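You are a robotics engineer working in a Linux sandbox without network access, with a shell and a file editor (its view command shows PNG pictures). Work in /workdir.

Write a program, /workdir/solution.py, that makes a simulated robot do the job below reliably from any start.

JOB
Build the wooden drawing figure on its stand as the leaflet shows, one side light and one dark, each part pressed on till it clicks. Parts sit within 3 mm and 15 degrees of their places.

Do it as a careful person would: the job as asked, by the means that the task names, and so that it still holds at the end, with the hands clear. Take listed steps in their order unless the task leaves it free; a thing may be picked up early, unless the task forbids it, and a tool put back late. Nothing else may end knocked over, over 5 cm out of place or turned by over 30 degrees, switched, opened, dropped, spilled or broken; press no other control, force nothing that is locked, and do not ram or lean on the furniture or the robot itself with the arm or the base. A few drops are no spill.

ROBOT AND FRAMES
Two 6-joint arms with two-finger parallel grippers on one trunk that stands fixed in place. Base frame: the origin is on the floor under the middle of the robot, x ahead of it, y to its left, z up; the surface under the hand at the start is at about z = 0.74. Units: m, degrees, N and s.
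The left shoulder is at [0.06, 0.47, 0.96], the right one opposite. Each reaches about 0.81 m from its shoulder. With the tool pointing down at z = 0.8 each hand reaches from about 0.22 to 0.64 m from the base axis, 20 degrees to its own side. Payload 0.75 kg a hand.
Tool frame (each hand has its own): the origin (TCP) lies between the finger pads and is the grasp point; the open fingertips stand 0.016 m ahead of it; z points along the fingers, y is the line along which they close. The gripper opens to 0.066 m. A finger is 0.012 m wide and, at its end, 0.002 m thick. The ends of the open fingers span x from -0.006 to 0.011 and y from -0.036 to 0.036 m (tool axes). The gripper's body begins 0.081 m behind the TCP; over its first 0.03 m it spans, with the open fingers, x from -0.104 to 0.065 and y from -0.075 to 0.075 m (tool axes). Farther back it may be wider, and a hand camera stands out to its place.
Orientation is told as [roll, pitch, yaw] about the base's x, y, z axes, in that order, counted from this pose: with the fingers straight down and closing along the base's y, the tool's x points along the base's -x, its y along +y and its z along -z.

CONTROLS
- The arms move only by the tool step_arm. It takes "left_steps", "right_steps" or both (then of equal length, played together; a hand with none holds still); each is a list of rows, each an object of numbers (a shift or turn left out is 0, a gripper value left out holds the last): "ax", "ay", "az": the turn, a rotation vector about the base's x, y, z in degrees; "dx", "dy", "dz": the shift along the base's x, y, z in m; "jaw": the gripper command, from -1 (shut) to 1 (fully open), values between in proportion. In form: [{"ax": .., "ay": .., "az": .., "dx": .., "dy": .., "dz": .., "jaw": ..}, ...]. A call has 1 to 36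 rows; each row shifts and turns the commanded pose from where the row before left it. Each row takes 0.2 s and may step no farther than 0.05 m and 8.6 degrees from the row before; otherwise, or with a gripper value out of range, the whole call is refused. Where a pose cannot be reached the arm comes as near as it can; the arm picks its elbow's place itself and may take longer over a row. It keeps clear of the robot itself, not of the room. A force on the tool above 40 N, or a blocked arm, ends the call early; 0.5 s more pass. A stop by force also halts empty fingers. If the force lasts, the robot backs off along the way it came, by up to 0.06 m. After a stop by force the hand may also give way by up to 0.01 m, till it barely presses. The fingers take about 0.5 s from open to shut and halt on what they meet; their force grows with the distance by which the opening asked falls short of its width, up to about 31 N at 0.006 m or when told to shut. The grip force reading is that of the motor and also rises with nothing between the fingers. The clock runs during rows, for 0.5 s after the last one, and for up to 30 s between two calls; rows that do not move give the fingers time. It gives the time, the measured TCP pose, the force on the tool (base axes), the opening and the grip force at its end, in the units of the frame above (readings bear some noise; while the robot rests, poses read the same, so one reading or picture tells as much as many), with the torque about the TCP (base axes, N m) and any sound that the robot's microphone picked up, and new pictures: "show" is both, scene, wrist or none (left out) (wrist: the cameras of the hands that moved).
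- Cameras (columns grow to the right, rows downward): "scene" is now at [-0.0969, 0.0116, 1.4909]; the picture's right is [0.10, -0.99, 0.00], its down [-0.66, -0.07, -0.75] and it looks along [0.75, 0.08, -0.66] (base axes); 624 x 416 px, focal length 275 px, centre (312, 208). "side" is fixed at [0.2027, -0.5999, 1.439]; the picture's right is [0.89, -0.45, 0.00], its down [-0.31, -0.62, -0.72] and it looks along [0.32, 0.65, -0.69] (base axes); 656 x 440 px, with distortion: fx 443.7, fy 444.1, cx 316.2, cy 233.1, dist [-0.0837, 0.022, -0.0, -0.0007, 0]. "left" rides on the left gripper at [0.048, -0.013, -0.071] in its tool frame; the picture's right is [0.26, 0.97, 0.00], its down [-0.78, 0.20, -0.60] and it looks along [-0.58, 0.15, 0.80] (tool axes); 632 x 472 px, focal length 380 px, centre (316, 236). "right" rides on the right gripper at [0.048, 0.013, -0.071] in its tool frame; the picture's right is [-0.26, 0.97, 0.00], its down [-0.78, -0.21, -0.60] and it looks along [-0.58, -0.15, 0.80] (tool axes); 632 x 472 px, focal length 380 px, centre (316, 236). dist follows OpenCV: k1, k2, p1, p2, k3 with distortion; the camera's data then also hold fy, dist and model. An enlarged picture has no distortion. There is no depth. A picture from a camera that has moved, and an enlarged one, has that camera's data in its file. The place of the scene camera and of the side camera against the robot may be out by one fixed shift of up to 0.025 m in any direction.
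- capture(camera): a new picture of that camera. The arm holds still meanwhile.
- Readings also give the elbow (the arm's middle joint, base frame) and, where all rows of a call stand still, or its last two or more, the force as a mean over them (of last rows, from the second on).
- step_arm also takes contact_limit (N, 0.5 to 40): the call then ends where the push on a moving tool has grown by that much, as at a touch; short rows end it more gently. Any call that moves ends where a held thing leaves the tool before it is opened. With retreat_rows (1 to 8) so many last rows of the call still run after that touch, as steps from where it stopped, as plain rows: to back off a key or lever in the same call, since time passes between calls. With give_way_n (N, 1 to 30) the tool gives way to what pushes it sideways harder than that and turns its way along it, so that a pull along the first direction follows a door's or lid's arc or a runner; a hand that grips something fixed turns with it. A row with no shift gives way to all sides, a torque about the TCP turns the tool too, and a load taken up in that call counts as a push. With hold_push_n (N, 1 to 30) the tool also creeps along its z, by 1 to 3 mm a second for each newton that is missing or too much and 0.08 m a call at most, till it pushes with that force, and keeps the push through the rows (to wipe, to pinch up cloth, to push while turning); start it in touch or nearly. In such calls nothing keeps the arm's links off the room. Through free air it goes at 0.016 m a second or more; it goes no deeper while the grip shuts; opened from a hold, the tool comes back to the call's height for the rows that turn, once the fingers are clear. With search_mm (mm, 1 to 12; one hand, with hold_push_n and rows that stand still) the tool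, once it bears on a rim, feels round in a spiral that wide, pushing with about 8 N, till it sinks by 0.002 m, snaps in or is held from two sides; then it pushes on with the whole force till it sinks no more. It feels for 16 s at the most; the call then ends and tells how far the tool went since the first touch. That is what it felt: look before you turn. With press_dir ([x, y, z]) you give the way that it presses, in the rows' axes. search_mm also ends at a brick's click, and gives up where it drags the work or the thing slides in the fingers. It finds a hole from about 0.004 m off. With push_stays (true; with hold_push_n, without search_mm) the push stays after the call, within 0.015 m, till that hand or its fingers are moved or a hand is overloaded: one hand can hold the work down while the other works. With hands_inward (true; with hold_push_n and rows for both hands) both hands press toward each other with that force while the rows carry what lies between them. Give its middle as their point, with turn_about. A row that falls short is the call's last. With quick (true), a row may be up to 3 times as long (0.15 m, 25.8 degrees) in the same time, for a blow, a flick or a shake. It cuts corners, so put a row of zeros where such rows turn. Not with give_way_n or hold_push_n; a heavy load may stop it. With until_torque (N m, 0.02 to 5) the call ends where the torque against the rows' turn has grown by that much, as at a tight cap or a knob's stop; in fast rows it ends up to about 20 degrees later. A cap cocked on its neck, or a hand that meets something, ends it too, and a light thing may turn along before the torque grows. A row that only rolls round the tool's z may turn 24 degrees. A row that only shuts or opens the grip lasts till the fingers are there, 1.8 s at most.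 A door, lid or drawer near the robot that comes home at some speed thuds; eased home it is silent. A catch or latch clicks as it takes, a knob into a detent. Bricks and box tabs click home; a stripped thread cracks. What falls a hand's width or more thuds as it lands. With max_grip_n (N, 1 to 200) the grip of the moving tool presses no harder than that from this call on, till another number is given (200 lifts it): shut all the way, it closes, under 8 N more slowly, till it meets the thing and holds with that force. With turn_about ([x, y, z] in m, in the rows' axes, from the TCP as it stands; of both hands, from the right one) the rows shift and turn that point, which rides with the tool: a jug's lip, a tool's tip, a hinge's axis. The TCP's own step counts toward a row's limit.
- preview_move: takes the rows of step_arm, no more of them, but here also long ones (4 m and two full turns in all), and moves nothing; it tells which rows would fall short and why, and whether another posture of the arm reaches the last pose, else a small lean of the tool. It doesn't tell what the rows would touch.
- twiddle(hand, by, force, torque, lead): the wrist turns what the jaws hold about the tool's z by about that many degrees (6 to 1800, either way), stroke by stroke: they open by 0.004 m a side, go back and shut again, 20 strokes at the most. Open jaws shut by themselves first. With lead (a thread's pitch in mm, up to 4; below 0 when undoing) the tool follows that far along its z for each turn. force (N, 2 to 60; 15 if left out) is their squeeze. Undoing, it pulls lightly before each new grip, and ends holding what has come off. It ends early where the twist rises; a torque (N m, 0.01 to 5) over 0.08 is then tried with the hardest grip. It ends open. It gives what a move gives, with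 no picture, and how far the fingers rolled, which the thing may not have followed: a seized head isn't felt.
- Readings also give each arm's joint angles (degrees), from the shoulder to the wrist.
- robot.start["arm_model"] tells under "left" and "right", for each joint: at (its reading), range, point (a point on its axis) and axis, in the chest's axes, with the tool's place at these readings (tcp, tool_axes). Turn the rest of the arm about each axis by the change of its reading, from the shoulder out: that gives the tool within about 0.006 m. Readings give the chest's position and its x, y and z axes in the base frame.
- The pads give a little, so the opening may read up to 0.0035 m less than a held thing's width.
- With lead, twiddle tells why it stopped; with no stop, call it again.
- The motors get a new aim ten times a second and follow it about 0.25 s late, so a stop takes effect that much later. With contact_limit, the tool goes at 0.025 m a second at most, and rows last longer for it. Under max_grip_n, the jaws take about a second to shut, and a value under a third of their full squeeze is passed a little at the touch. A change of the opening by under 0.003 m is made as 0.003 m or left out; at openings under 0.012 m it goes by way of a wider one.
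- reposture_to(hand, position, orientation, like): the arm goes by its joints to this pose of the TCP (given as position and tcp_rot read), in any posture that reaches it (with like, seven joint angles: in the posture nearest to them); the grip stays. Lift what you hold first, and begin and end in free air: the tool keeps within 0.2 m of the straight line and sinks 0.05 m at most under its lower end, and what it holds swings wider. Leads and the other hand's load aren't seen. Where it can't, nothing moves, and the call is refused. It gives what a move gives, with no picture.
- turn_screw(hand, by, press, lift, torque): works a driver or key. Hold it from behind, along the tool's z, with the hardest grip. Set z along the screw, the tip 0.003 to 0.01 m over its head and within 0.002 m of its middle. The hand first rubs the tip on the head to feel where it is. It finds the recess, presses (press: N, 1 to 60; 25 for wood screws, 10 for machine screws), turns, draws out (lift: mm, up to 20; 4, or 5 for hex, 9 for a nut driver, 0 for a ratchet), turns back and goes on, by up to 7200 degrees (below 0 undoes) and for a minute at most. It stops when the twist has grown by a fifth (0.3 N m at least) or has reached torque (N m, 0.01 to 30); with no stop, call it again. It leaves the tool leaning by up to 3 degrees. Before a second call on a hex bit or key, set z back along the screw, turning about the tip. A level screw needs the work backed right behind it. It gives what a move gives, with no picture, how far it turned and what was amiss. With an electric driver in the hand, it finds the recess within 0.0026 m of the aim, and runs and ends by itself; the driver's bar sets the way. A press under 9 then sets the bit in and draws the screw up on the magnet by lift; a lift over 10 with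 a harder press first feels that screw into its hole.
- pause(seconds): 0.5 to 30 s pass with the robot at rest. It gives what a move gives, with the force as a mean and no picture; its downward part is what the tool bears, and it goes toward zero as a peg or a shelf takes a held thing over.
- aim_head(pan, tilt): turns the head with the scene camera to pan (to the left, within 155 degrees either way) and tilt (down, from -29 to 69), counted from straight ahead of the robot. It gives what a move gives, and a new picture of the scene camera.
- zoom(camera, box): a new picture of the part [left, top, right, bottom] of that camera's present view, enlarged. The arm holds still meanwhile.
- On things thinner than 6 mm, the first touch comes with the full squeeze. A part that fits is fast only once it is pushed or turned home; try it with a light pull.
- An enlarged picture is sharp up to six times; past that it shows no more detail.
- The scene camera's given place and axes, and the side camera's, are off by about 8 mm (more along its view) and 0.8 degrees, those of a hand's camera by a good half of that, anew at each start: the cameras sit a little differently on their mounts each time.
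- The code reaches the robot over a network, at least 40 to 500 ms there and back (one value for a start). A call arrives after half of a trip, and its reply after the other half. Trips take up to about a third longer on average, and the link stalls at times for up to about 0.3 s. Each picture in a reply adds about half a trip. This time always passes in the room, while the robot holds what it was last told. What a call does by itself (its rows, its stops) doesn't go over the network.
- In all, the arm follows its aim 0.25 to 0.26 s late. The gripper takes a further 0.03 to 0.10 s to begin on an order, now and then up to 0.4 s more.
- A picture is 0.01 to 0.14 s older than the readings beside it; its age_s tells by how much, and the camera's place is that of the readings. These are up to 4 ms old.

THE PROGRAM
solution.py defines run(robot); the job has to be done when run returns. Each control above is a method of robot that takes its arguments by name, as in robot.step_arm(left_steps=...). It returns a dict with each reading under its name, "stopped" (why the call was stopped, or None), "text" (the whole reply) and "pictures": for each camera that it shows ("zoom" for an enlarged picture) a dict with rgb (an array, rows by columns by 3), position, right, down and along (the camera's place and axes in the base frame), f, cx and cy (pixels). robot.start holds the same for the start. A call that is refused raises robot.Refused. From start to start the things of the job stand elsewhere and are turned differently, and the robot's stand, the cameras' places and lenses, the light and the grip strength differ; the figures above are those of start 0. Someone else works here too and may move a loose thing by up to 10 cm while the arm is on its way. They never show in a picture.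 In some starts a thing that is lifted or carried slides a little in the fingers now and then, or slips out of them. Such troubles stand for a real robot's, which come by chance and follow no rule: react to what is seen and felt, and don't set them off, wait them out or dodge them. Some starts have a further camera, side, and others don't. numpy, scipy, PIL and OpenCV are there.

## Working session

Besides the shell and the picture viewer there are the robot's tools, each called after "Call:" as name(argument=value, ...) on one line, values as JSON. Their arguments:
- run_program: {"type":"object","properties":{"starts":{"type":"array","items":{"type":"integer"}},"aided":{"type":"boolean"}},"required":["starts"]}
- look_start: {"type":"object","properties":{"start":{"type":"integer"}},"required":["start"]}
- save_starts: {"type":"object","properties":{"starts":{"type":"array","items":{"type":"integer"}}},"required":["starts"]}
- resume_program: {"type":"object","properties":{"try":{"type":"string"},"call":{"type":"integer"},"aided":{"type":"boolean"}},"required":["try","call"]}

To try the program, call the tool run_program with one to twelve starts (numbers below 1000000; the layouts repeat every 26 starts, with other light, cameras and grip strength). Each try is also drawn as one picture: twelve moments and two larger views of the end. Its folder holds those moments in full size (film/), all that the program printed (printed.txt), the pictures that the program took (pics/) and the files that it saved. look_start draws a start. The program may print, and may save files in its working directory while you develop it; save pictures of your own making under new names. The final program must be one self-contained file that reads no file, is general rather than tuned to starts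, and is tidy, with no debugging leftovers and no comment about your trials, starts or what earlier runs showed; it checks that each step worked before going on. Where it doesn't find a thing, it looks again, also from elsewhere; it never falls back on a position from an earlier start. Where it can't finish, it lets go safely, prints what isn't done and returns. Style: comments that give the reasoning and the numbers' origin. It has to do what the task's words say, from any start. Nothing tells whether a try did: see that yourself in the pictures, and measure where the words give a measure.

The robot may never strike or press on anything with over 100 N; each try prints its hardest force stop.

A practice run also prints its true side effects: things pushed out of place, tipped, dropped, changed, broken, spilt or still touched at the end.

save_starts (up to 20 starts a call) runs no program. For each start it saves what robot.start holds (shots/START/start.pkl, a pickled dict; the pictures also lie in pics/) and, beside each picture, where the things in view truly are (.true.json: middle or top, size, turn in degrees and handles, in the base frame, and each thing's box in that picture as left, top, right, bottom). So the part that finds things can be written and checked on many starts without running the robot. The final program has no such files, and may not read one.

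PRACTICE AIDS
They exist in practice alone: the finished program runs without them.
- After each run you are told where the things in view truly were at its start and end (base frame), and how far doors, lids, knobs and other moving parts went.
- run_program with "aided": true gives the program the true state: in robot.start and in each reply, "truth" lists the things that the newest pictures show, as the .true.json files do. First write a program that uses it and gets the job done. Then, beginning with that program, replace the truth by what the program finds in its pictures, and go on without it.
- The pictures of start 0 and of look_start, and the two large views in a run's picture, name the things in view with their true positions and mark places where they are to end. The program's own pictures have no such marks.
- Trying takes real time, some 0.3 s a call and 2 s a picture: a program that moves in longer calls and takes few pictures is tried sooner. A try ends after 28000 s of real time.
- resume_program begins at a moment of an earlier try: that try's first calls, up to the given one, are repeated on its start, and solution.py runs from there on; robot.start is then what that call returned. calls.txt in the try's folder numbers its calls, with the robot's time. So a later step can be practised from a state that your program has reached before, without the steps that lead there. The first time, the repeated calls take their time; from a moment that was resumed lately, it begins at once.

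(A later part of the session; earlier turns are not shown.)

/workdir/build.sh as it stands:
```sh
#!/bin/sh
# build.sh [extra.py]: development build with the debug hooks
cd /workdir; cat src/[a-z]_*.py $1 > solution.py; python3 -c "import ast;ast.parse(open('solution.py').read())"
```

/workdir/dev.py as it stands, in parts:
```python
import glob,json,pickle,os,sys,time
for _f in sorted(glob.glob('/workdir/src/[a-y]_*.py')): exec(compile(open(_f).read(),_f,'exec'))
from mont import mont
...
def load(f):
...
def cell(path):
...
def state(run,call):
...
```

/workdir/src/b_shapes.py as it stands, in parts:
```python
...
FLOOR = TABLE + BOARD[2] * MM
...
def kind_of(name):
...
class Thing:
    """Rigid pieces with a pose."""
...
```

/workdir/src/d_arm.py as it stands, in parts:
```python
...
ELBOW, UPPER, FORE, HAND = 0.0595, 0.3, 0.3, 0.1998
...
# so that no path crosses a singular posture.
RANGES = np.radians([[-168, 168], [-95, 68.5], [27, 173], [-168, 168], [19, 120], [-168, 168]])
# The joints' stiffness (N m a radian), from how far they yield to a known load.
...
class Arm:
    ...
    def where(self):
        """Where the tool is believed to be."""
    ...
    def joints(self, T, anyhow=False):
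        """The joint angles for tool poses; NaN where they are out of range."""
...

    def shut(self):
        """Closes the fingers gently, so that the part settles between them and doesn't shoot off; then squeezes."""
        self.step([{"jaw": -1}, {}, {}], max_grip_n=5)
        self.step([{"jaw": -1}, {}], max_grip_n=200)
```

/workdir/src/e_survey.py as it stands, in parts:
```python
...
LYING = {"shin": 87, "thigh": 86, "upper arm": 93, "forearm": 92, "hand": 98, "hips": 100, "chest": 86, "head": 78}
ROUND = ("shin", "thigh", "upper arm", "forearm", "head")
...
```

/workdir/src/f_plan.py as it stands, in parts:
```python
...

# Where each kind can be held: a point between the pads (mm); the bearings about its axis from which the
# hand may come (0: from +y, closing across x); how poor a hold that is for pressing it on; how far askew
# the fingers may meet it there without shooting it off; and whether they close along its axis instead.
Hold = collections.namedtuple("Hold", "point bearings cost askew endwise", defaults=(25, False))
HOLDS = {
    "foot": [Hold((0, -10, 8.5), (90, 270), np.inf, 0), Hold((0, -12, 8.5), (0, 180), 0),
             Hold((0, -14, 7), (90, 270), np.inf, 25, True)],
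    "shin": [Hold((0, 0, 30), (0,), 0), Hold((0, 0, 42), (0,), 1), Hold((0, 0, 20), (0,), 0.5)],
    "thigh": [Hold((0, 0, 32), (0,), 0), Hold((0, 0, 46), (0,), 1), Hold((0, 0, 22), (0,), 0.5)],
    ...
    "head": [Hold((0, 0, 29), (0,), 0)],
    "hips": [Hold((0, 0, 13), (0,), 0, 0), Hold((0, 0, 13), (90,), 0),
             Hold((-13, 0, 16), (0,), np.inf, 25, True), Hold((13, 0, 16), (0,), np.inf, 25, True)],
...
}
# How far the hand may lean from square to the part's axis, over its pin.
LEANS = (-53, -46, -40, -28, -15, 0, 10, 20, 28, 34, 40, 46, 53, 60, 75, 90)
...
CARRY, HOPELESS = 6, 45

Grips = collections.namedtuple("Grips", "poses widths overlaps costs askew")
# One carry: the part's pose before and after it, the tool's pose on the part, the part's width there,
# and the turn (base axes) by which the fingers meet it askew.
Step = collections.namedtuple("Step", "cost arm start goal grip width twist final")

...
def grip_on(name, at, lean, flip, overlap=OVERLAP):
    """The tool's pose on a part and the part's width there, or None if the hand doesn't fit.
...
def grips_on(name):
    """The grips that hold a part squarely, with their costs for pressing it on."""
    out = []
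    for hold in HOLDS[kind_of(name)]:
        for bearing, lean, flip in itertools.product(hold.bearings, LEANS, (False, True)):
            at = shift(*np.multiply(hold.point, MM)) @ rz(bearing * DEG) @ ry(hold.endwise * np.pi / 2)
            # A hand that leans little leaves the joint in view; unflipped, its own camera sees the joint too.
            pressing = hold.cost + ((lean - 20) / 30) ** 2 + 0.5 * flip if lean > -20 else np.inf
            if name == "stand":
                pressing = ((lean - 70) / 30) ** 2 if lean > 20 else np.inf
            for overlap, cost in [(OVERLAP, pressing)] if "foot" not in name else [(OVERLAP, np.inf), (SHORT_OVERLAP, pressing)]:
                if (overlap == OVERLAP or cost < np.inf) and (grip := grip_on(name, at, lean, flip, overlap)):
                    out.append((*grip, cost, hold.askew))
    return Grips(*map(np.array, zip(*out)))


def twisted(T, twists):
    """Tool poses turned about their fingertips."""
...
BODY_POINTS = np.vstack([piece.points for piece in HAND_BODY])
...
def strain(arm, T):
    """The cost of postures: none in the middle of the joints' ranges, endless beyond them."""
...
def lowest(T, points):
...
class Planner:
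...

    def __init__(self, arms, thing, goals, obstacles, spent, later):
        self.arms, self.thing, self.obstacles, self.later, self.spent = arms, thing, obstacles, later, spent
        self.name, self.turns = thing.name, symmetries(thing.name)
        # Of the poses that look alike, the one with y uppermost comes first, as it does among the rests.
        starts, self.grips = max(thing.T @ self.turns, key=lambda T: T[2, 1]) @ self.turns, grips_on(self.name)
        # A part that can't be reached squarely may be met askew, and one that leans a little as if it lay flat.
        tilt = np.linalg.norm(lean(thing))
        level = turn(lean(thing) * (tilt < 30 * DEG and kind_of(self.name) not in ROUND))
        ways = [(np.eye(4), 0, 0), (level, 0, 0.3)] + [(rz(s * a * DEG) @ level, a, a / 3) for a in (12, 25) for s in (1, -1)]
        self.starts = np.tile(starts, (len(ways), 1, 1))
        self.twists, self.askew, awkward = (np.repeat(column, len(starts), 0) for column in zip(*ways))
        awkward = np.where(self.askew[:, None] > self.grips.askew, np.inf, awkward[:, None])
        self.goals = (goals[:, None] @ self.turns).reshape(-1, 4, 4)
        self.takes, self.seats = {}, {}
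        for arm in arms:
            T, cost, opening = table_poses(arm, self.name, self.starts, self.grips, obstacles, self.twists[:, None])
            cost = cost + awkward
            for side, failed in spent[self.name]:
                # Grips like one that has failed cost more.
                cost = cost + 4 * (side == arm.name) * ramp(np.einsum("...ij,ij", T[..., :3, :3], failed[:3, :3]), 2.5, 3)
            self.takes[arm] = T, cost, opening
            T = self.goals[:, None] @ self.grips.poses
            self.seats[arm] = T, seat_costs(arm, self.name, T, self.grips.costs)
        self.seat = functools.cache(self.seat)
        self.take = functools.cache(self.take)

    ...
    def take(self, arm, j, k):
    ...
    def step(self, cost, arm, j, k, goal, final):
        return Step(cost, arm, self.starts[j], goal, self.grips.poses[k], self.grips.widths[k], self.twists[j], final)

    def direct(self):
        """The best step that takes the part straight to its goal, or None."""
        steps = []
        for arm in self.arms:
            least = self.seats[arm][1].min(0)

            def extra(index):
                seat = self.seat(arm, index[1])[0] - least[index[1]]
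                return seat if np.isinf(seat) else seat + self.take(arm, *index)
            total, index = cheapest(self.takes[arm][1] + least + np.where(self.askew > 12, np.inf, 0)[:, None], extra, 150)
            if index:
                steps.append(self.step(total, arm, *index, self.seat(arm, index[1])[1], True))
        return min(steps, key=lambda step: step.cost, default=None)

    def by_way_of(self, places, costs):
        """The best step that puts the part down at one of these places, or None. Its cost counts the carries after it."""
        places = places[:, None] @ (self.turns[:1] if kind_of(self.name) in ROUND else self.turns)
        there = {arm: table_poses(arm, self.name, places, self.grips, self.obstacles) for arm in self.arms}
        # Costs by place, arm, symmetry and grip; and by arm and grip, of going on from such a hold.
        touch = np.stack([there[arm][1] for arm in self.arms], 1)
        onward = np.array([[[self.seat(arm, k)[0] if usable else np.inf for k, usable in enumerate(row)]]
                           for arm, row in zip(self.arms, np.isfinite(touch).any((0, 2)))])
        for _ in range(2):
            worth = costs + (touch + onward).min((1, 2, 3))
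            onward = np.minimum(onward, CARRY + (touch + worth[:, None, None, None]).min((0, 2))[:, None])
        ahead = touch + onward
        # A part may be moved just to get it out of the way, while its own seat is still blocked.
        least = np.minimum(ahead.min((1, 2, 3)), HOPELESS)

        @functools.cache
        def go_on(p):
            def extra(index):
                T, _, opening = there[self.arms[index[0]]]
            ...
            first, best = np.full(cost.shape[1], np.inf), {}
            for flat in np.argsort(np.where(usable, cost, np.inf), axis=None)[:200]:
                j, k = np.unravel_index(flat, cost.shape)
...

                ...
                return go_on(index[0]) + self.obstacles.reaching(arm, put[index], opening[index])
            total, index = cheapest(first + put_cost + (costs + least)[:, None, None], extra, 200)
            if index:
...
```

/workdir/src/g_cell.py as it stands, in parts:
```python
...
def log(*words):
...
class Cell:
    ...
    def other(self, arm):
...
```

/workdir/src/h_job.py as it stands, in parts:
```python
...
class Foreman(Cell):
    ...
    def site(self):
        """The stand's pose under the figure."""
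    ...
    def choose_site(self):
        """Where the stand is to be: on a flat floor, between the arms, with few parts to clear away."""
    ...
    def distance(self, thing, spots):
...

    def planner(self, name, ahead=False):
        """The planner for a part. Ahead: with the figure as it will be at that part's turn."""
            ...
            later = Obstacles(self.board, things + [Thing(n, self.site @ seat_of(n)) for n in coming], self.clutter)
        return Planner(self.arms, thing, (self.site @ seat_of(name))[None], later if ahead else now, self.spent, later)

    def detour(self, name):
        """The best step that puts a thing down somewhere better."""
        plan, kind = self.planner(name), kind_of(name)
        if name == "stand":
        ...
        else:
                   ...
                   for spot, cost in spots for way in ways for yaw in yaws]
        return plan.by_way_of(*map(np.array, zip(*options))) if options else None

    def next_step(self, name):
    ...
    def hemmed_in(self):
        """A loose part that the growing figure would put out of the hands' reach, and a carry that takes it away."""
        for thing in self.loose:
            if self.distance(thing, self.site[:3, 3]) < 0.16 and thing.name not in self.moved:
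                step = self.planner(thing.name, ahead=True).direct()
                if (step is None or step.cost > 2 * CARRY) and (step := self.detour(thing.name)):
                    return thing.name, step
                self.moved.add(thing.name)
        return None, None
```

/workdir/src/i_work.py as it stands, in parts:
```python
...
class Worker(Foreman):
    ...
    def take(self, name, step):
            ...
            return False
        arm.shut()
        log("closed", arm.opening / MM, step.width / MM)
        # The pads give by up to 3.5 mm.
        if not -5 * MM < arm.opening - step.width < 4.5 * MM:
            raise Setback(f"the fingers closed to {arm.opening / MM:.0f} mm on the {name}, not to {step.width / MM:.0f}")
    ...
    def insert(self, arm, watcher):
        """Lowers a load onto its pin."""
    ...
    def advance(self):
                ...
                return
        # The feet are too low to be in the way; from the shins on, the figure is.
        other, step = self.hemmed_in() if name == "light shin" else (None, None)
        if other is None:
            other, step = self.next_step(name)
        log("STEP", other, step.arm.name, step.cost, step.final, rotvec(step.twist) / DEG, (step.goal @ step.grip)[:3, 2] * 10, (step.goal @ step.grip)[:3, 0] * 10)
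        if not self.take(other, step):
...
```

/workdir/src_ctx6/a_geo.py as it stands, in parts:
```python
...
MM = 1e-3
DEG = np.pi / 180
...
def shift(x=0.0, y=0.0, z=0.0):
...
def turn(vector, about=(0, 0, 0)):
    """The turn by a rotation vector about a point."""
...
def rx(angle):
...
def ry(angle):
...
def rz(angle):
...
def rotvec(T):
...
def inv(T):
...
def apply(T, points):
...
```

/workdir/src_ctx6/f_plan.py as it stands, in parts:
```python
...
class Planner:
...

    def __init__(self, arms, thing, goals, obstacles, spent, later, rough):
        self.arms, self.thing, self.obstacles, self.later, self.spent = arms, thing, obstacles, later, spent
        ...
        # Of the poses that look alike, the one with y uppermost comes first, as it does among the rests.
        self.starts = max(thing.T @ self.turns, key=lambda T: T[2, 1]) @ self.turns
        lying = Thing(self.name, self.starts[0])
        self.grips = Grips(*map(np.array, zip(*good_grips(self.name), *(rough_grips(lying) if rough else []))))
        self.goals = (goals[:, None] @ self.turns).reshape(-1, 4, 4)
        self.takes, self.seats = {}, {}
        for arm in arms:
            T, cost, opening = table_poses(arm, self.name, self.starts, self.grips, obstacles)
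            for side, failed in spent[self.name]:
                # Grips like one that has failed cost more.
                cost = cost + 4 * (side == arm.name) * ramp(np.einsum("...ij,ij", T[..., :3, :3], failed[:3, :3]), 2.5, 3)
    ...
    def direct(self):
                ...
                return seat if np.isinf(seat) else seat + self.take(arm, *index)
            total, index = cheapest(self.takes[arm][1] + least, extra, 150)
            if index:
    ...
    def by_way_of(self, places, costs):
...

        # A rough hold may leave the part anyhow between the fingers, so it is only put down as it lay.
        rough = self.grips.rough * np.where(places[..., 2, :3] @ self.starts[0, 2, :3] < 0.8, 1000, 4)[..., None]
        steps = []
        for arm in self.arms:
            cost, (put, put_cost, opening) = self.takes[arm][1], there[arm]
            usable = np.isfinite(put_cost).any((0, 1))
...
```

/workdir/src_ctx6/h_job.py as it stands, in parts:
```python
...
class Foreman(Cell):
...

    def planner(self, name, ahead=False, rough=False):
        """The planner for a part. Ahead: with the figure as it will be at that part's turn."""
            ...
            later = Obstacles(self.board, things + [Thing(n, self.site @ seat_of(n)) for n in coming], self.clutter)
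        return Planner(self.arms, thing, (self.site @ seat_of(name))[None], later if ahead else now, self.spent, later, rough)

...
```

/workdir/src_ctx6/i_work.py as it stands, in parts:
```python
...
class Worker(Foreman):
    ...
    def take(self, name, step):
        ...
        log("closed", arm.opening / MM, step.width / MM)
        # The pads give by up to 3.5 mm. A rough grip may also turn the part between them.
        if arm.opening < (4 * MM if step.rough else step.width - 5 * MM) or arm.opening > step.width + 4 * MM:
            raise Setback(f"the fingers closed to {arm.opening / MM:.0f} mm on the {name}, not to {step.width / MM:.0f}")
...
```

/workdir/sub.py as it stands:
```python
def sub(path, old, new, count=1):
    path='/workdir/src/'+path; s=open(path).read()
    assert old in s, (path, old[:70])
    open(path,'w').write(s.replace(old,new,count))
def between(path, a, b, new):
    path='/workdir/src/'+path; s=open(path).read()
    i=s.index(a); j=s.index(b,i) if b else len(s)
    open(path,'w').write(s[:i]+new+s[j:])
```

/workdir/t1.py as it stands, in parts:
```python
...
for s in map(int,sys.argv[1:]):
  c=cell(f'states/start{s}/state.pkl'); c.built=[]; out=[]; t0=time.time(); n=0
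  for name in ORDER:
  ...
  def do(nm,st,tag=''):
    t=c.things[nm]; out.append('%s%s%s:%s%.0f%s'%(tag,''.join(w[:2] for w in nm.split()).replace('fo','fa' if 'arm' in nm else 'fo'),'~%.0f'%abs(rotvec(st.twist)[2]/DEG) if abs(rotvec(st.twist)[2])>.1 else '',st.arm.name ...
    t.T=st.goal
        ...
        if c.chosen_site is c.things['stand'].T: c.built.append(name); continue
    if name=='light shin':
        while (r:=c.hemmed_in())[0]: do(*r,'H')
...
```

```bash
cd /workdir; cat > /tmp/ed.py <<'E'
import sys; sys.path.insert(0,'/workdir')
from sub import *
sub('f_plan.py','''            at = shift(*np.multiply(hold.point, MM)) @ rz(bearing * DEG) @ ry(hold.endwise * np.pi / 2)
''','''            at = shift(*np.multiply(hold.point, MM)) @ rz(bearing * DEG)
            if hold.endwise:
                at = at @ rx((90 - LYING.get(kind_of(name), 90)) * DEG) @ ry(np.pi / 2)
''')
sub('f_plan.py','''        for _ in range(2):
            worth =''','''        # Carries after the next count double, as nothing is known of the room for them.
        for _ in range(2):
            worth =''')
sub('f_plan.py','np.minimum(onward, CARRY + (touch','np.minimum(onward, 2 * CARRY + (touch')
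E
python3 /tmp/ed.py
cat > t8.py <<'E'
from dev import *
for a in sys.argv[1:]:
    s,name=a.split(':'); name=name.replace('_',' ')
    c=cell(f'states/start{s}/state.pkl'); c.built=[]
    c.chosen_site=c.choose_site(); t=c.things[name]
    p=c.planner(name); print(a,t.centre/MM)
    for arm in c.arms:
        T,cost,op=p.takes[arm]
        w=np.linalg.norm(T[...,:3,3]-HAND*T[...,:3,2]-arm.shoulder,axis=-1)
        q=arm.joints(T,anyhow=True)/DEG; low=lowest(T,BODY_POINTS)-FLOOR
        back=np.linalg.norm(T[...,:3,3]-twisted(p.starts[:,None]@p.grips.poses,p.twists[:,None])[...,:3,3],axis=-1)
        ok=(T[...,2,2]<-.05)&(back<.012)&(low>-.02)&(p.askew[:,None]<=p.grips.askew)
        for i in np.argsort(np.where(ok,w,9),axis=None)[:10]:
            i=np.unravel_index(i,w.shape)
            print('  ',arm.name,'w %.3f'%w[i],q[i].round(),'low %.0f back %.1f'%(low[i]/MM,back[i]/MM),'tw',p.askew[i[0]],'width %.0f'%(p.grips.widths[i[1]]/MM),'down %.0f'%(np.arccos(-T[i][2,2])/DEG),cost[i])
E
export OMP_NUM_THREADS=1 OPENBLAS_NUM_THREADS=1; python3 t8.py 4:dark_hand 11:chest
```

```text
4:dark_hand [611.29  95.28 745.73]
   left w 0.583 [ 45.  69.  43. -50.  54. -93.] low -5 back 7.8 tw 25 width 17 down 45 inf
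   left w 0.584 [ 45.  70.  42. -49.  54.  86.] low 18 back 7.8 tw 25 width 17 down 45 inf
   left w 0.591 [  44.   71.   37.  -39.   58. -104.] low 13 back 7.3 tw 25 width 17 down 38 inf
   left w 0.593 [ 43.  71.  35. -38.  58.  75.] low 29 back 7.3 tw 25 width 17 down 38 inf
   left w 0.600 [  42.   74.   28.  -30.   63. -112.] low 29 back 6.9 tw 25 width 17 down 32 inf
   left w 0.602 [ 42.  75.  25. -30.  65.  67.] low 38 back 6.9 tw 25 width 17 down 32 inf
   left w 0.615 [ 47.  85.  11. -45.  75. -96.] low -5 back 7.8 tw 12 width 17 down 45 inf
   left w 0.615 [ 46.  85.  11. -45.  75.  83.] low 18 back 7.8 tw 12 width 17 down 45 inf
   left w 0.619 [  45.   83.   11.  -37.   76. -100.] low 13 back 7.3 tw 12 width 17 down 38 inf
   left w 0.620 [ 45.  83.  11. -37.  76.  79.] low 29 back 7.3 tw 12 width 17 down 38 inf
   right w 0.639 [  45.   85.   11.    4.   38. -174.] low -7 back 11.1 tw 0 width 17 down 46 inf
   right w 0.642 [45. 84. 11.  4. 39.  6.] low 16 back 11.1 tw 0 width 17 down 46 inf
   right w 0.644 [  47.   85.   11.   -7.   40. -170.] low -5 back 7.8 tw 0 width 17 down 45 inf
   right w 0.645 [ 44.  85.  11.   9.  40. 167.] low -5 back 7.8 tw 12 width 17 down 45 inf
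   right w 0.647 [47. 84. 11. -7. 40. 10.] low 18 back 7.8 tw 0 width 17 down 45 inf
   right w 0.648 [ 44.  84.  11.   9.  40. -13.] low 18 back 7.8 tw 12 width 17 down 45 inf
   right w 0.652 [  50.   84.   11.  -22.   43. -148.] low -5 back 7.8 tw 12 width 17 down 45 inf
   right w 0.655 [ 41.  84.  11.  25.  45. 144.] low -5 back 7.8 tw 25 width 17 down 45 inf
   right w 0.655 [ 50.  84.  11. -22.  44.  31.] low 18 back 7.8 tw 12 width 17 down 45 inf
   right w 0.657 [ 41.  84.  11.  24.  45. -35.] low 18 back 7.8 tw 25 width 17 down 45 inf
11:chest [609.02 -38.38 763.07]
   left w 0.584 [ 48.  72.  42. -60.  22.  71.] low 10 back 0.0 tw 12 width 48 down 57 inf
   left w 0.588 [ 48.  73.  39. -56.  22.  66.] low 10 back 0.0 tw 12 width 51 down 57 inf
   left w 0.589 [ 50.  73.  39. -58.  29.  84.] low 10 back 3.3 tw 0 width 48 down 56 inf
   left w 0.593 [  48.   73.   35.  -37.   29. -132.] low -6 back 0.0 tw 12 width 47 down 50 inf
   left w 0.593 [ 49.  75.  34. -55.  29.  80.] low 10 back 3.3 tw 0 width 51 down 56 inf
   left w 0.595 [ 48.  74.  33. -35.  30.  46.] low 21 back 0.0 tw 12 width 47 down 50 inf
   left w 0.595 [  49.   74.   33.  -38.   33. -115.] low -4 back 3.4 tw 0 width 47 down 49 inf
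   left w 0.597 [ 49.  75.  31. -37.  34.  63.] low 21 back 3.4 tw 0 width 47 down 49 inf
   left w 0.598 [  48.   76.   30.  -34.   31. -136.] low -6 back 0.0 tw 12 width 50 down 50 inf
   left w 0.600 [ 47.  77.  27. -32.  32.  42.] low 22 back 0.0 tw 12 width 50 down 50 inf
   right w 0.578 [ 50.  70.  46. -68.  45.  95.] low 10 back 0.0 tw 12 width 48 down 57 inf
   right w 0.581 [ 50.  71.  44. -67.  45.  93.] low 10 back 0.0 tw 12 width 51 down 57 inf
   right w 0.584 [ 49.  70.  42. -55.  46. -97.] low -6 back 0.0 tw 12 width 47 down 50 inf
   right w 0.585 [ 49.  70.  41. -54.  47.  82.] low 21 back 0.0 tw 12 width 47 down 50 inf
   right w 0.586 [ 49.  71.  40. -54.  47. -98.] low -6 back 0.0 tw 12 width 50 down 50 inf
   right w 0.588 [ 48.  71.  39. -54.  47.  80.] low 22 back 0.0 tw 12 width 50 down 50 inf
   right w 0.591 [  48.   71.   36.  -44.   50. -108.] low 10 back 0.0 tw 12 width 46 down 44 inf
   right w 0.593 [ 48.  72.  35. -43.  51.  71.] low 31 back 0.0 tw 12 width 46 down 44 inf
   right w 0.594 [  48.   72.   34.  -43.   51. -109.] low 10 back 0.0 tw 12 width 50 down 44 inf
   right w 0.596 [ 47.  73.  32. -42.  51.  69.] low 31 back 0.0 tw 12 width 50 down 44 inf
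```

```bash
cd /workdir; python3 -c "
import pickle;d=pickle.load(open('shots/0/start.pkl','rb'));print(d['arm_model']['left']['range'])"; cat > /tmp/ed.py <<'E'
import sys; sys.path.insert(0,'/workdir')
from sub import *
between('f_plan.py','# Where each kind can be held','    "shin": [Hold','''# Where each kind can be held: a point between the pads (mm); the bearings about its axis from which the
# hand may come (0: from +y, closing across x); how poor a hold that is for pressing it on; whether the
# fingers may meet it there a little askew; and whether they close along its axis instead.
Hold = collections.namedtuple("Hold", "point bearings cost askew endwise", defaults=(True, False))
HOLDS = {
    "foot": [Hold((0, -10, 8.5), (90, 270), np.inf, askew=False), Hold((0, -12, 8.5), (0, 180), 0),
             Hold((0, -14, 7), (90, 270), np.inf, endwise=True)],
''')
between('f_plan.py','    "hips": [Hold','# How far the hand may lean','''    "hips": [Hold((0, 0, 13), (0,), 0, askew=False), Hold((0, 0, 13), (90,), 0),
             Hold((-13, 0, 16), (0,), np.inf, endwise=True), Hold((13, 0, 16), (0,), np.inf, endwise=True)],
    "chest": [Hold((0, 0, 28), (0, 180), 0), Hold((0, 0, 22), (0, 180), 0.5), Hold((0, 0, 50), (90, 270), 1)],
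    "stand": [Hold((0, 0, 140), range(0, 360, 15), 0, askew=False)],
}
''')
sub('f_plan.py','"poses widths overlaps costs askew"','"poses widths overlaps costs askew rough"')
sub('f_plan.py','''cost, hold.askew))
    return Grips(*map(np.array, zip(*out)))
''','''cost, hold.askew, 0))
    return out


def rough_grips(thing):
    """Grips from all around on a part as it lies. They only serve to fetch it from where no good one reaches.

    The wider the part is between the pads, the more on the slant they meet it, and the more that costs.
    """
    point = apply(thing.T, np.multiply(HOLDS[kind_of(thing.name)][0].point, MM))
    found = [grip_on(thing.name, inv(thing.T) @ shift(*point) @ rz(yaw * DEG) @ rx(np.pi / 2), lean, flip)
             for yaw in range(0, 360, 10) for lean, flip in ((28, False), (40, False), (40, True), (46, True), (53, True))]
    found = [grip for grip in found if grip]
    return [(*grip, np.inf, False, 6 + 10 * (grip[1] / min(other[1] for other in found) - 1)) for grip in found]
''')
sub('f_plan.py','''# and the turn (base axes) by which the fingers meet it askew.
Step = collections.namedtuple("Step", "cost arm start goal grip width twist final")''','''# and the turn (base axes) by which the fingers meet it askew.
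Step = collections.namedtuple("Step", "cost arm start goal grip width twist rough final")''')
sub('f_plan.py','spent, later):','spent, later, rough):')
between('f_plan.py','        starts, self.grips =','        self.goals =','''        starts = max(thing.T @ self.turns, key=lambda T: T[2, 1]) @ self.turns
        self.grips = Grips(*map(np.array, zip(*grips_on(self.name), *(rough_grips(Thing(self.name, starts[0])) if rough else []))))
        # A part that leans a little may be met as if it lay flat, and one that can't be reached squarely 12 degrees askew.
        level = turn(lean(thing) * (np.linalg.norm(lean(thing)) < 30 * DEG and kind_of(self.name) not in ROUND))
        self.twists = np.repeat([np.eye(4), level, rz(12 * DEG) @ level, rz(-12 * DEG) @ level], len(starts), 0)
        self.starts, askew = np.tile(starts, (4, 1, 1)), np.where(self.grips.askew, 4, np.inf)
        awkward = np.repeat([self.grips.rough, self.grips.rough + 0.3, askew, askew], len(starts), 0)
        awkward[1:, self.grips.rough > 0] = np.inf
''')
sub('f_plan.py',' + least + np.where(self.askew > 12, np.inf, 0)[:, None], extra',' + least, extra')
sub('f_plan.py','self.twists[j], final)','self.twists[j],\n                    self.grips.rough[k] > 0, final)')
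sub('f_plan.py','''        touch = np.stack([there[arm][1] for arm in self.arms], 1)
''','''        touch = np.stack([there[arm][1] for arm in self.arms], 1) + self.grips.rough
''')
sub('f_plan.py','''        steps = []
        for arm in self.arms:
            cost, (put''','''        # A rough hold may leave the part anyhow between the fingers, so it is only put down as it lay.
        upset = np.where((places[..., 2, :3] @ self.starts[0, 2, :3] < 0.8)[..., None] & (self.grips.rough > 0), np.inf, 0)
        steps = []
        for arm in self.arms:
            cost, (put''')
sub('f_plan.py','first + put_cost + (costs','first + put_cost + upset + (costs')
sub('h_job.py','ahead=False):','ahead=False, rough=False):')
sub('h_job.py','self.spent, later)','self.spent, later, rough)')
sub('h_job.py','''    def detour(self, name):''','''    def detour(self, name, rough=False):''')
sub('h_job.py','plan, kind = self.planner(name), kind_of(name)','plan, kind = self.planner(name, rough=rough), kind_of(name)')
sub('h_job.py','''        return plan.by_way_of(*map(np.array, zip(*options))) if options else None
''','''        step = plan.by_way_of(*map(np.array, zip(*options))) if options else None
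        return self.detour(name, rough=True) if (step is None or step.cost > 30) and not rough and name != "stand" else step
''')
sub('d_arm.py','''    def shut(self):
        """Closes the fingers gently, so that the part settles between them and doesn't shoot off; then squeezes."""
        self.step([{"jaw": -1}, {}, {}], max_grip_n=5)
        self.step([{"jaw": -1}, {}], max_grip_n=200)''','''    def shut(self, force=200):
        """Closes the fingers gently, so that the part settles between them and doesn't shoot off; then squeezes."""
        self.step([{"jaw": -1}, {}, {}], max_grip_n=5)
        self.step([{"jaw": -1}, {}], max_grip_n=force)''')
sub('i_work.py','''        arm.shut()
        log("closed"''','''        arm.shut(8 if step.rough else 200)
        log("closed"''')
sub('i_work.py','''        # The pads give by up to 3.5 mm.
        if not -5 * MM < arm.opening - step.width < 4.5 * MM:''','''        # The pads give by up to 3.5 mm. A rough grip may also turn the part between them.
        if not (4 * MM if step.rough else step.width - 5 * MM) < arm.opening < step.width + 4.5 * MM:''')
sub('i_work.py','rotvec(step.twist) / DEG','step.rough, rotvec(step.twist) / DEG')
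sub('d_arm.py','[-95, 68.5]','[-95, 69]')
E
python3 /tmp/ed.py; sed -i "s/else 'l','' )/else 'l','R%.0f'%(st.width*1000) if st.rough else '')/" t1.py
export OMP_NUM_THREADS=1 OPENBLAS_NUM_THREADS=1; (python3 t1.py 1 2 4 5 7 > /tmp/a.txt &  python3 t1.py 10 11 12 14 16 > /tmp/b.txt; wait); cat /tmp/a.txt /tmp/b.txt
```

```text
[[-175.0, 175.0], [-104.0, 70.0], [0.0, 0.0], [2.0, 178.0], [-175.0, 175.0], [-105.0, 126.0], [-175.0, 175.0]]
1 27s [0.46 0.02] 22 lifo~12:r27>(0.40,-0.21,l) lifo:r13>(0.42,-0.20,u) lifo:r8 dafo:r20>(0.40,-0.20,l) dafo:r8>(0.42,-0.20,u) dafo:r7 Hch:r20>(0.38,-0.37,l) lish:l2>(0.42,0.25,l) lish:l0 dash:r0 lith:l0 dath:r0 hi:l2 ch:r9>(0.41,-0.35,u) ch:r2 he:l0 liupar:l0 daupar:r0 lifa:l0 dafa:r2 liha:l5 daha:r7
2 46s [ 0.43 -0.  ] 24 dafa:r2>(0.37,-0.25,l) st:r1 lifo:l11>(0.42,0.22,u) lifo:l7 dafo:r22>(0.33,-0.17,l) dafo:r14>(0.40,-0.31,u) dafo:r8 Hch:l7>(0.44,0.22,u) Hdath:l5>(0.30,0.17,l) lish:l0 dash:r1 lith:l1 dath:r0 hi:l4>(0.30,-0.16,l) hi:r2 ch:l3 he:l0 liupar:l0>(0.43,0.22,l) liupar:l0 daupar:l11 lifa:l2 dafa:r0 liha:l7 daha:r5
4 16s [0.46 0.07] 20 lifo:l8>(0.36,0.23,u) lifo:l6 dafo:l17>(0.35,0.22,u) dafo:l9 Hliupar:r10>(0.43,-0.16,l) Hhi:l4>(0.35,0.23,l) Hdaha:l30>(0.39,0.25,lR35) lish:l0 dash:r0 lith:l0 dath:r0 hi:l1 ch:r2 he:l0 liupar:l3 daupar:r1 lifa:l0 dafa:r1 liha:l5 daha:l11
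5 30s [ 0.47 -0.03] 22 st:r0 lifo:r21>(0.37,-0.17,l) lifo:r9>(0.41,-0.24,u) lifo:r7 dafo:r7>(0.41,-0.24,u) dafo:r5 Hhi:r17>(0.42,-0.26,lR56) Hch:r23>(0.42,-0.43,l) lish:l1 dash:r0 lith:l0 dath:r0 hi:r2 ch:r6>(0.51,-0.25,u) ch:r1 he:l0 liupar:l7 daupar:r0 lifa:l0 dafa:r3 liha:l5 daha:r11
7 9s [0.38 0.01] 20 st:r0 lifo:r20>(0.40,-0.21,l) lifo:r9>(0.51,-0.13,u) lifo:r7 dafo:r10>(0.51,-0.13,u) dafo:r5 lish:l0 dash:r1 lith:l0 dath:r1 hi:r6 ch:r8>(0.39,-0.20,u) ch:r2 he:l0 liupar:l5 daupar:r0 lifa:l0 dafa:r0 liha~12:l10 daha:r5
10 13s [0.43 0.03] 21 st:l1 lifo:l18>(0.50,0.21,u) lifo:l7 dafo:r14>(0.52,-0.17,u) dafo:r9 Hch:r20>(0.35,-0.34,l) lish:l0 dash:r1 lith:l1 dath:r0 hi:l3>(0.40,0.22,l) hi:l1 ch:r7>(0.41,-0.31,u) ch:r2 he:l0 liupar:l0 daupar:r4 lifa:l1 dafa:r0 liha:l5 daha:r7
11 30s [0.48 0.02] 21 st:l0 lifo~12:l20>(0.41,0.22,u) lifo:l5 dafo:l22>(0.40,0.23,l) dafo:l12>(0.47,0.22,u) dafo:l9 lish:l1 dash:r1 lith:l0 dath:r0 hi:l3>(0.32,0.18,l) hi:l2 FAIL no hand can take the chest he:l0 liupar:l1 daupar:r0 lifa:l1 dafa:r3 liha:l7>(0.41,0.18,l) liha:l5 daha:r7
12 40s [0.38 0.02] 21 dash:r0>(0.42,-0.26,l) dafa:r1>(0.49,-0.25,l) st:l0 lifo:l14>(0.44,0.27,u) lifo:l8 dafo:l22>(0.43,0.29,l) dafo:l12>(0.44,0.27,u) dafo:l10 lish:l0 dash:r0 lith:l10 dath:l15 hi:l2 ch:r2 he:l0 liupar:l0 daupar:l10 lifa:l10 dafa:r0 liha:l3 daha:r6
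14 18s [ 0.45 -0.  ] 21 st:l0 lifo:l26>(0.33,0.16,l) lifo:l10>(0.47,0.18,u) lifo:l5 dafo:r13>(0.42,-0.25,u) dafo:r10 lish:l0 dash:r0 lith:l0 dath:r1 hi:r2 ch:r20>(0.28,-0.18,l) ch:r8>(0.30,-0.20,u) ch:r2 he:l0 liupar:l4 daupar:r1 lifa:l6 dafa:r2 liha:l6 daha:r6
16 18s [0.46 0.03] 19 lifo:l22>(0.35,0.16,l) lifo:l11>(0.36,0.16,u) lifo:l7 dafo:r16>(0.46,-0.19,u) dafo:r9 Hch:r10>(0.41,-0.34,u) lish:l0 dash:r2 lith:l0 dath:r1 hi:l9 ch:r2 he:l0 liupar:l0 daupar:r0 lifa:l1 dafa:r0 liha:l5 daha:r6
```

```bash
cd /workdir; cat > t8.py <<'E'
from dev import *
for a in sys.argv[1:]:
    s,name=a.split(':'); name=name.replace('_',' ')
    c=cell(f'states/start{s}/state.pkl'); c.built=[]
    c.chosen_site=c.choose_site(); t=c.things[name]
    p=c.planner(name,rough=True); print(a,t.centre/MM,[(o.name,(o.centre/MM).round()) for o in c.things.values() if o is not t and c.distance(o,t.centre)<.12])
    for arm in c.arms:
        T,cost,op=p.takes[arm]
        q=arm.joints(T,anyhow=True)/DEG; low=lowest(T,BODY_POINTS)-FLOOR
        for i in np.argsort(cost,axis=None)[:8]:
            i=np.unravel_index(i,cost.shape)
            if np.isfinite(cost[i]): print('  ',arm.name,i[0],i[1],q[i].round(),'low %.0f'%(low[i]/MM),'rough %.0f'%p.grips.rough[i[1]],'width %.0f'%(p.grips.widths[i[1]]/MM),'down %.0f'%(np.arccos(-T[i][2,2])/DEG),'%.1f'%cost[i],'%.1f'%p.take(arm,*i))
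    st=c.detour(name); print(st and (st.cost,st.rough,st.width))
E
export OMP_NUM_THREADS=1 OPENBLAS_NUM_THREADS=1; python3 t8.py 4:dark_hand 11:chest 5:hips
```

```text
4:dark_hand [611.29  95.28 745.73] [('stand', array([464.,  71., 758.])), ('light upper arm', array([590.,  20., 749.])), ('hips', array([558.,  96., 765.]))]
   left 0 207 [ 45.  66.  50. -53.  47.  86.] low 16 rough 11 width 25 down 46 12.5 inf
   left 0 202 [ 43.  62.  60. -57.  36.  84.] low 16 rough 12 width 28 down 46 12.7 inf
   left 0 200 [  42.   62.   55.  -43.   39. -109.] low 8 rough 12 width 28 down 40 12.8 inf
   left 0 201 [ 42.  63.  54. -42.  39.  70.] low 26 rough 12 width 28 down 40 12.9 inf
   left 0 205 [  44.   67.   46.  -43.   50. -103.] low 8 rough 11 width 25 down 40 13.1 inf
   left 0 206 [ 43.  67.  44. -42.  50.  76.] low 26 rough 11 width 25 down 40 13.4 inf
   left 0 195 [  40.   59.   62.  -41.   29. -119.] low 8 rough 14 width 31 down 40 15.7 inf
   left 0 194 [  38.   64.   46.  -18.   46. -142.] low 39 rough 14 width 31 down 28 15.8 2.8
(np.float64(34.00464814877527), np.True_, np.float64(0.031072022483628413))
11:chest [609.02 -38.38 763.07] [('dark forearm', array([485., -80., 755.])), ('light foot', array([633.,  54., 753.]))]
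None
5:hips [611.69 -45.59 756.47] [('light upper arm', array([551.,  56., 757.])), ('dark hand', array([ 520., -123.,  755.])), ('chest', array([ 579., -160.,  760.]))]
   right 0 112 [  44.   65.   48.  -30.   38. -126.] low 18 rough 0 width 34 down 37 1.3 0.5
   right 0 115 [ 44.  63.  53. -43.  33.  66.] low 24 rough 0 width 34 down 43 1.4 0.0
   right 2 116 [  45.   65.   50.  -37.   37. -120.] low 12 rough 0 width 34 down 40 1.4 3.3
   right 2 119 [ 45.  63.  55. -51.  33.  73.] low 20 rough 0 width 34 down 46 1.6 0.0
   right 0 113 [ 43.  65.  46. -29.  39.  52.] low 33 rough 0 width 34 down 37 1.7 0.0
   right 2 121 [ 46.  63.  60. -72.  30.  93.] low 8 rough 0 width 34 down 53 1.7 2.8
   right 2 117 [ 44.  65.  48. -36.  38.  58.] low 29 rough 0 width 34 down 40 1.8 0.0
   right 0 117 [ 45.  62.  59. -61.  29.  83.] low 14 rough 0 width 34 down 49 1.8 0.8
(np.float64(4.790355655876454), np.False_, np.float64(0.034414640723944914))
```

```bash
cd /workdir; cat > t9.py <<'E'
from dev import *
c=cell(f'states/start11/state.pkl'); c.built=[]; c.chosen_site=c.choose_site(); t=c.things['chest']; p=c.planner('chest'); t.T=p.starts[0]; arm=c.arms[1]
print(t.T[:3,:3])
for z in (28,20,12):
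  point=apply(t.T,(0,0,z*MM)); print('z',z)
  for yaw in range(0,360,10):
    for ln,fl in ((40,False),(40,True),(46,True)):
        g=grip_on('chest',inv(t.T)@shift(*point)@rz(yaw*DEG)@rx(np.pi/2),ln,fl)
        if g:
            T=t.T@g[0]
            if T[0,2]>0.2 and T[1,2]>-.1: print(yaw,ln,fl,'w%.0f'%(g[1]/MM),(arm.joints(T,anyhow=True)/DEG).round(),'low %.0f'%((lowest(T,BODY_POINTS)-FLOOR)/MM),strain(arm,T[None]))
E
export OMP_NUM_THREADS=1 OPENBLAS_NUM_THREADS=1; python3 t9.py
```

```text
[[ 0.23 -0.    0.97]
 [ 0.96  0.18 -0.23]
 [-0.17  0.98  0.05]]
z 28
z 20
270 40 False w46 [  47.   70.   36.  -38.   50. -114.] low 20 [inf]
270 40 True w46 [ 47.  71.  34. -37.  51.  64.] low 37 [inf]
270 46 True w46 [ 48.  69.  42. -48.  46.  75.] low 28 [3.57]
z 12
270 40 False w41 [  48.   69.   40.  -39.   49. -112.] low 19 [3.8]
270 40 True w41 [ 47.  69.  38. -38.  50.  66.] low 37 [inf]
270 46 True w41 [ 49.  67.  45. -49.  45.  77.] low 27 [2.58]
280 40 False w41 [  46.   63.   51.  -38.   38. -120.] low 19 [0.69]
280 40 True w41 [ 45.  64.  49. -37.  39.  59.] low 37 [0.88]
280 46 True w41 [ 46.  62.  56. -51.  33.  73.] low 27 [0.56]
```

```bash
cd /workdir; cat > /tmp/ed.py <<'E'
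import sys; sys.path.insert(0,'/workdir')
from sub import *
between('f_plan.py','''    point = apply(thing.T, np.multiply(HOLDS''','''    found = [grip for grip''','''    points = {hold.point for hold in HOLDS[kind_of(thing.name)] if not hold.endwise}
    found = [grip_on(thing.name, inv(thing.T) @ shift(*apply(thing.T, np.multiply(point, MM))) @ rz(yaw * DEG) @ rx(np.pi / 2), *way)
             for point in sorted(points)[:2] for yaw in range(0, 360, 10) for way in ((28, False), (40, False), (46, True))]
''')
sub('f_plan.py','''Hold((0, 0, 22), (0, 180), 0.5), Hold((0, 0, 50), (90, 270), 1)],''','''Hold((0, 0, 22), (0, 180), 0.5), Hold((0, 0, 50), (90, 270), 1),
              Hold((0, 0, 15), (), np.inf)],''')
sub('i_work.py','''        arm.shut(8 if step.rough else 200)''','''        # A rough grip is only as firm as the part's weight asks for.
        arm.shut(200 if not step.rough else 18 if name in ("hips", "chest") else 8)''')
sub('i_work.py','''        # The feet are too low to be in the way; from the shins on, the figure is.
        other, step = self.hemmed_in() if name == "light shin" else (None, None)''','''        # The stand's rod is in the way of far parts, and the figure is from the shins on.
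        other, step = self.hemmed_in() if name in ("stand", "light shin") else (None, None)''')
sub('h_job.py','''            if self.distance(thing, self.site[:3, 3]) < 0.16 and thing.name not in self.moved:
                step = self.planner(thing.name, ahead=True).direct()
                if (step is None or step.cost > 2 * CARRY) and (step := self.detour(thing.name)):
                    return thing.name, step
                self.moved.add(thing.name)''','''            if self.distance(thing, self.site[:3, 3]) < 0.17 and thing.name not in (*self.moved, "stand"):
                step = self.planner(thing.name, ahead=True).direct()
                if step and step.cost < 2 * CARRY:
                    self.moved.add(thing.name)
                elif step := self.detour(thing.name):
                    return thing.name, step''')
E
python3 /tmp/ed.py; sed -i "s/    if name=='light shin':/    if name in('stand','light shin'):/" t1.py
export OMP_NUM_THREADS=1 OPENBLAS_NUM_THREADS=1; (python3 t1.py 1 2 4 5 7 > /tmp/a.txt &  python3 t1.py 10 11 12 14 16 > /tmp/b.txt; wait); cat /tmp/a.txt /tmp/b.txt
```

```text
1 32s [0.46 0.02] 22 lifo~12:r27>(0.40,-0.21,l) lifo:r13>(0.42,-0.20,u) lifo:r8 dafo:r20>(0.40,-0.20,l) dafo:r8>(0.42,-0.20,u) dafo:r7 Hch:r20>(0.38,-0.37,l) lish:l2>(0.42,0.25,l) lish:l0 dash:r0 lith:l0 dath:r0 hi:l2 ch:r9>(0.41,-0.35,u) ch:r2 he:l0 liupar:l0 daupar:r0 lifa:l0 dafa:r2 liha:l5 daha:r7
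2 32s [ 0.43 -0.  ] 23 Hdath:r5>(0.36,-0.28,l) Hch:l7>(0.44,0.22,u) Hdafa:l2>(0.32,0.16,l) Hdafo:r12>(0.41,-0.31,u) st:r1 lifo:l15>(0.30,-0.16,u) lifo:r10 dafo:r8 lish:l0 dash:r1 lith:l1 dath:r0 hi:l3>(0.30,0.24,l) hi:l2 ch:l3 he:l0 liupar:l0>(0.43,0.22,l) liupar:l0 daupar:l11 lifa:l2 dafa:r1 liha:l7 daha:r5
4 17s [0.46 0.07] 20 lifo:l8>(0.36,0.23,u) lifo:l6 dafo:l17>(0.35,0.22,u) dafo:l9 Hliupar:r10>(0.43,-0.16,l) Hhi:l4>(0.35,0.23,l) Hdaha:l30>(0.39,0.25,lR35) lish:l0 dash:r0 lith:l0 dath:r0 hi:l1 ch:r2 he:l0 liupar:l3 daupar:r1 lifa:l0 dafa:r1 liha:l5 daha:l11
5 29s [ 0.47 -0.03] 22 Hhi:r5>(0.39,-0.25,l) Hdafo:r15>(0.52,-0.30,u) Hch:r23>(0.41,-0.37,l) st:r0 lifo:r22>(0.37,-0.18,l) lifo:r11>(0.35,-0.17,u) lifo:r10 dafo:r10 lish:l1 dash:r0 lith:l0 dath:r0 hi:r2 ch:r6>(0.51,-0.25,u) ch:r1 he:l0 liupar:l7 daupar:r0 lifa:l0 dafa:r3 liha:l5 daha:r11
7 11s [0.38 0.01] 20 st:r0 lifo:r20>(0.40,-0.21,l) lifo:r9>(0.51,-0.13,u) lifo:r7 dafo:r10>(0.51,-0.13,u) dafo:r5 lish:l0 dash:r1 lith:l0 dath:r1 hi:r6 ch:r8>(0.39,-0.20,u) ch:r2 he:l0 liupar:l5 daupar:r0 lifa:l0 dafa:r0 liha~12:l10 daha:r5
10 22s [0.43 0.03] 22 Hch:r20>(0.35,-0.34,l) Hhi:l3>(0.40,0.22,l) st:l1 lifo:l20>(0.41,0.28,l) lifo:l8>(0.41,0.30,u) lifo:l6 dafo:r14>(0.34,-0.21,u) dafo:r8 lish:l0 dash:r1 lith:l1 dath:r0 hi:l1 ch:r7>(0.41,-0.31,u) ch:r2 he:l0 liupar:l0 daupar:r4 lifa:l1 dafa:r0 liha:l5 daha:r7
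11 26s [0.48 0.02] 23 Hch:r30>(0.39,-0.34,lR45) Hhi:l4>(0.46,0.30,l) Hdafo:l21>(0.42,0.23,l) Hlifo:l19>(0.54,0.21,u) st:l0 lifo:l10 dafo:l12>(0.40,0.22,u) dafo:l10 lish:l1 dash:r1 lith:l0 dath:r0 hi:l1 ch:r8>(0.36,-0.34,u) ch:r3 he:l0 liupar:l1 daupar:r0 lifa:l1 dafa:r3 liha:l7>(0.41,0.18,l) liha:l5 daha:r7
12 37s [0.38 0.02] 21 Hdash:r0>(0.42,-0.26,l) Hdafa:r1>(0.49,-0.25,l) Hdafo:l21>(0.44,0.26,l) Hlifo:l15>(0.37,0.26,u) st:l0 lifo:l7 dafo:l13>(0.44,0.27,u) dafo:l10 lish:l0 dash:r0 lith:l10 dath:l15 hi:l2 ch:r2 he:l0 liupar:l0 daupar:l10 lifa:l10 dafa:r0 liha:l3 daha:r6
14 14s [ 0.45 -0.  ] 21 Hlifo:l22>(0.47,0.17,l) st:l0 lifo:l8>(0.47,0.18,u) lifo:l5 dafo:r13>(0.42,-0.25,u) dafo:r10 lish:l0 dash:r0 lith:l0 dath:r1 hi:r2 ch:r20>(0.28,-0.18,l) ch:r8>(0.30,-0.20,u) ch:r2 he:l0 liupar:l4 daupar:r1 lifa:l6 dafa:r2 liha:l6 daha:r6
16 22s [0.46 0.03] 19 lifo:l22>(0.35,0.16,l) lifo:l11>(0.36,0.16,u) lifo:l7 dafo:r16>(0.46,-0.19,u) dafo:r9 Hch:r10>(0.41,-0.34,u) lish:l0 dash:r2 lith:l0 dath:r1 hi:l9 ch:r2 he:l0 liupar:l0 daupar:r0 lifa:l1 dafa:r0 liha:l5 daha:r6
```

```bash
cd /workdir; ./build.sh e10.py; python3 -m pyflakes solution.py 2>/dev/null | head; grep -n "self.robot\|\.snaps\|\.last\b\|recover\|good_grips" src/[a-y]*.py
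```

```text
src/d_arm.py:23:        self.robot, self.start, self.snaps = robot, robot.start, 0
src/d_arm.py:27:            reply = getattr(self.robot, control)(**arguments)
src/d_arm.py:28:        except self.robot.Refused as refusal:
src/d_arm.py:31:        self.snaps += heard.count("snap") - heard.count("pop")
src/g_cell.py:217:        self.link.snaps = min(self.link.snaps, len(self.built) - 1)
src/i_work.py:282:        return len(self.built) - 1 - self.link.snaps
```

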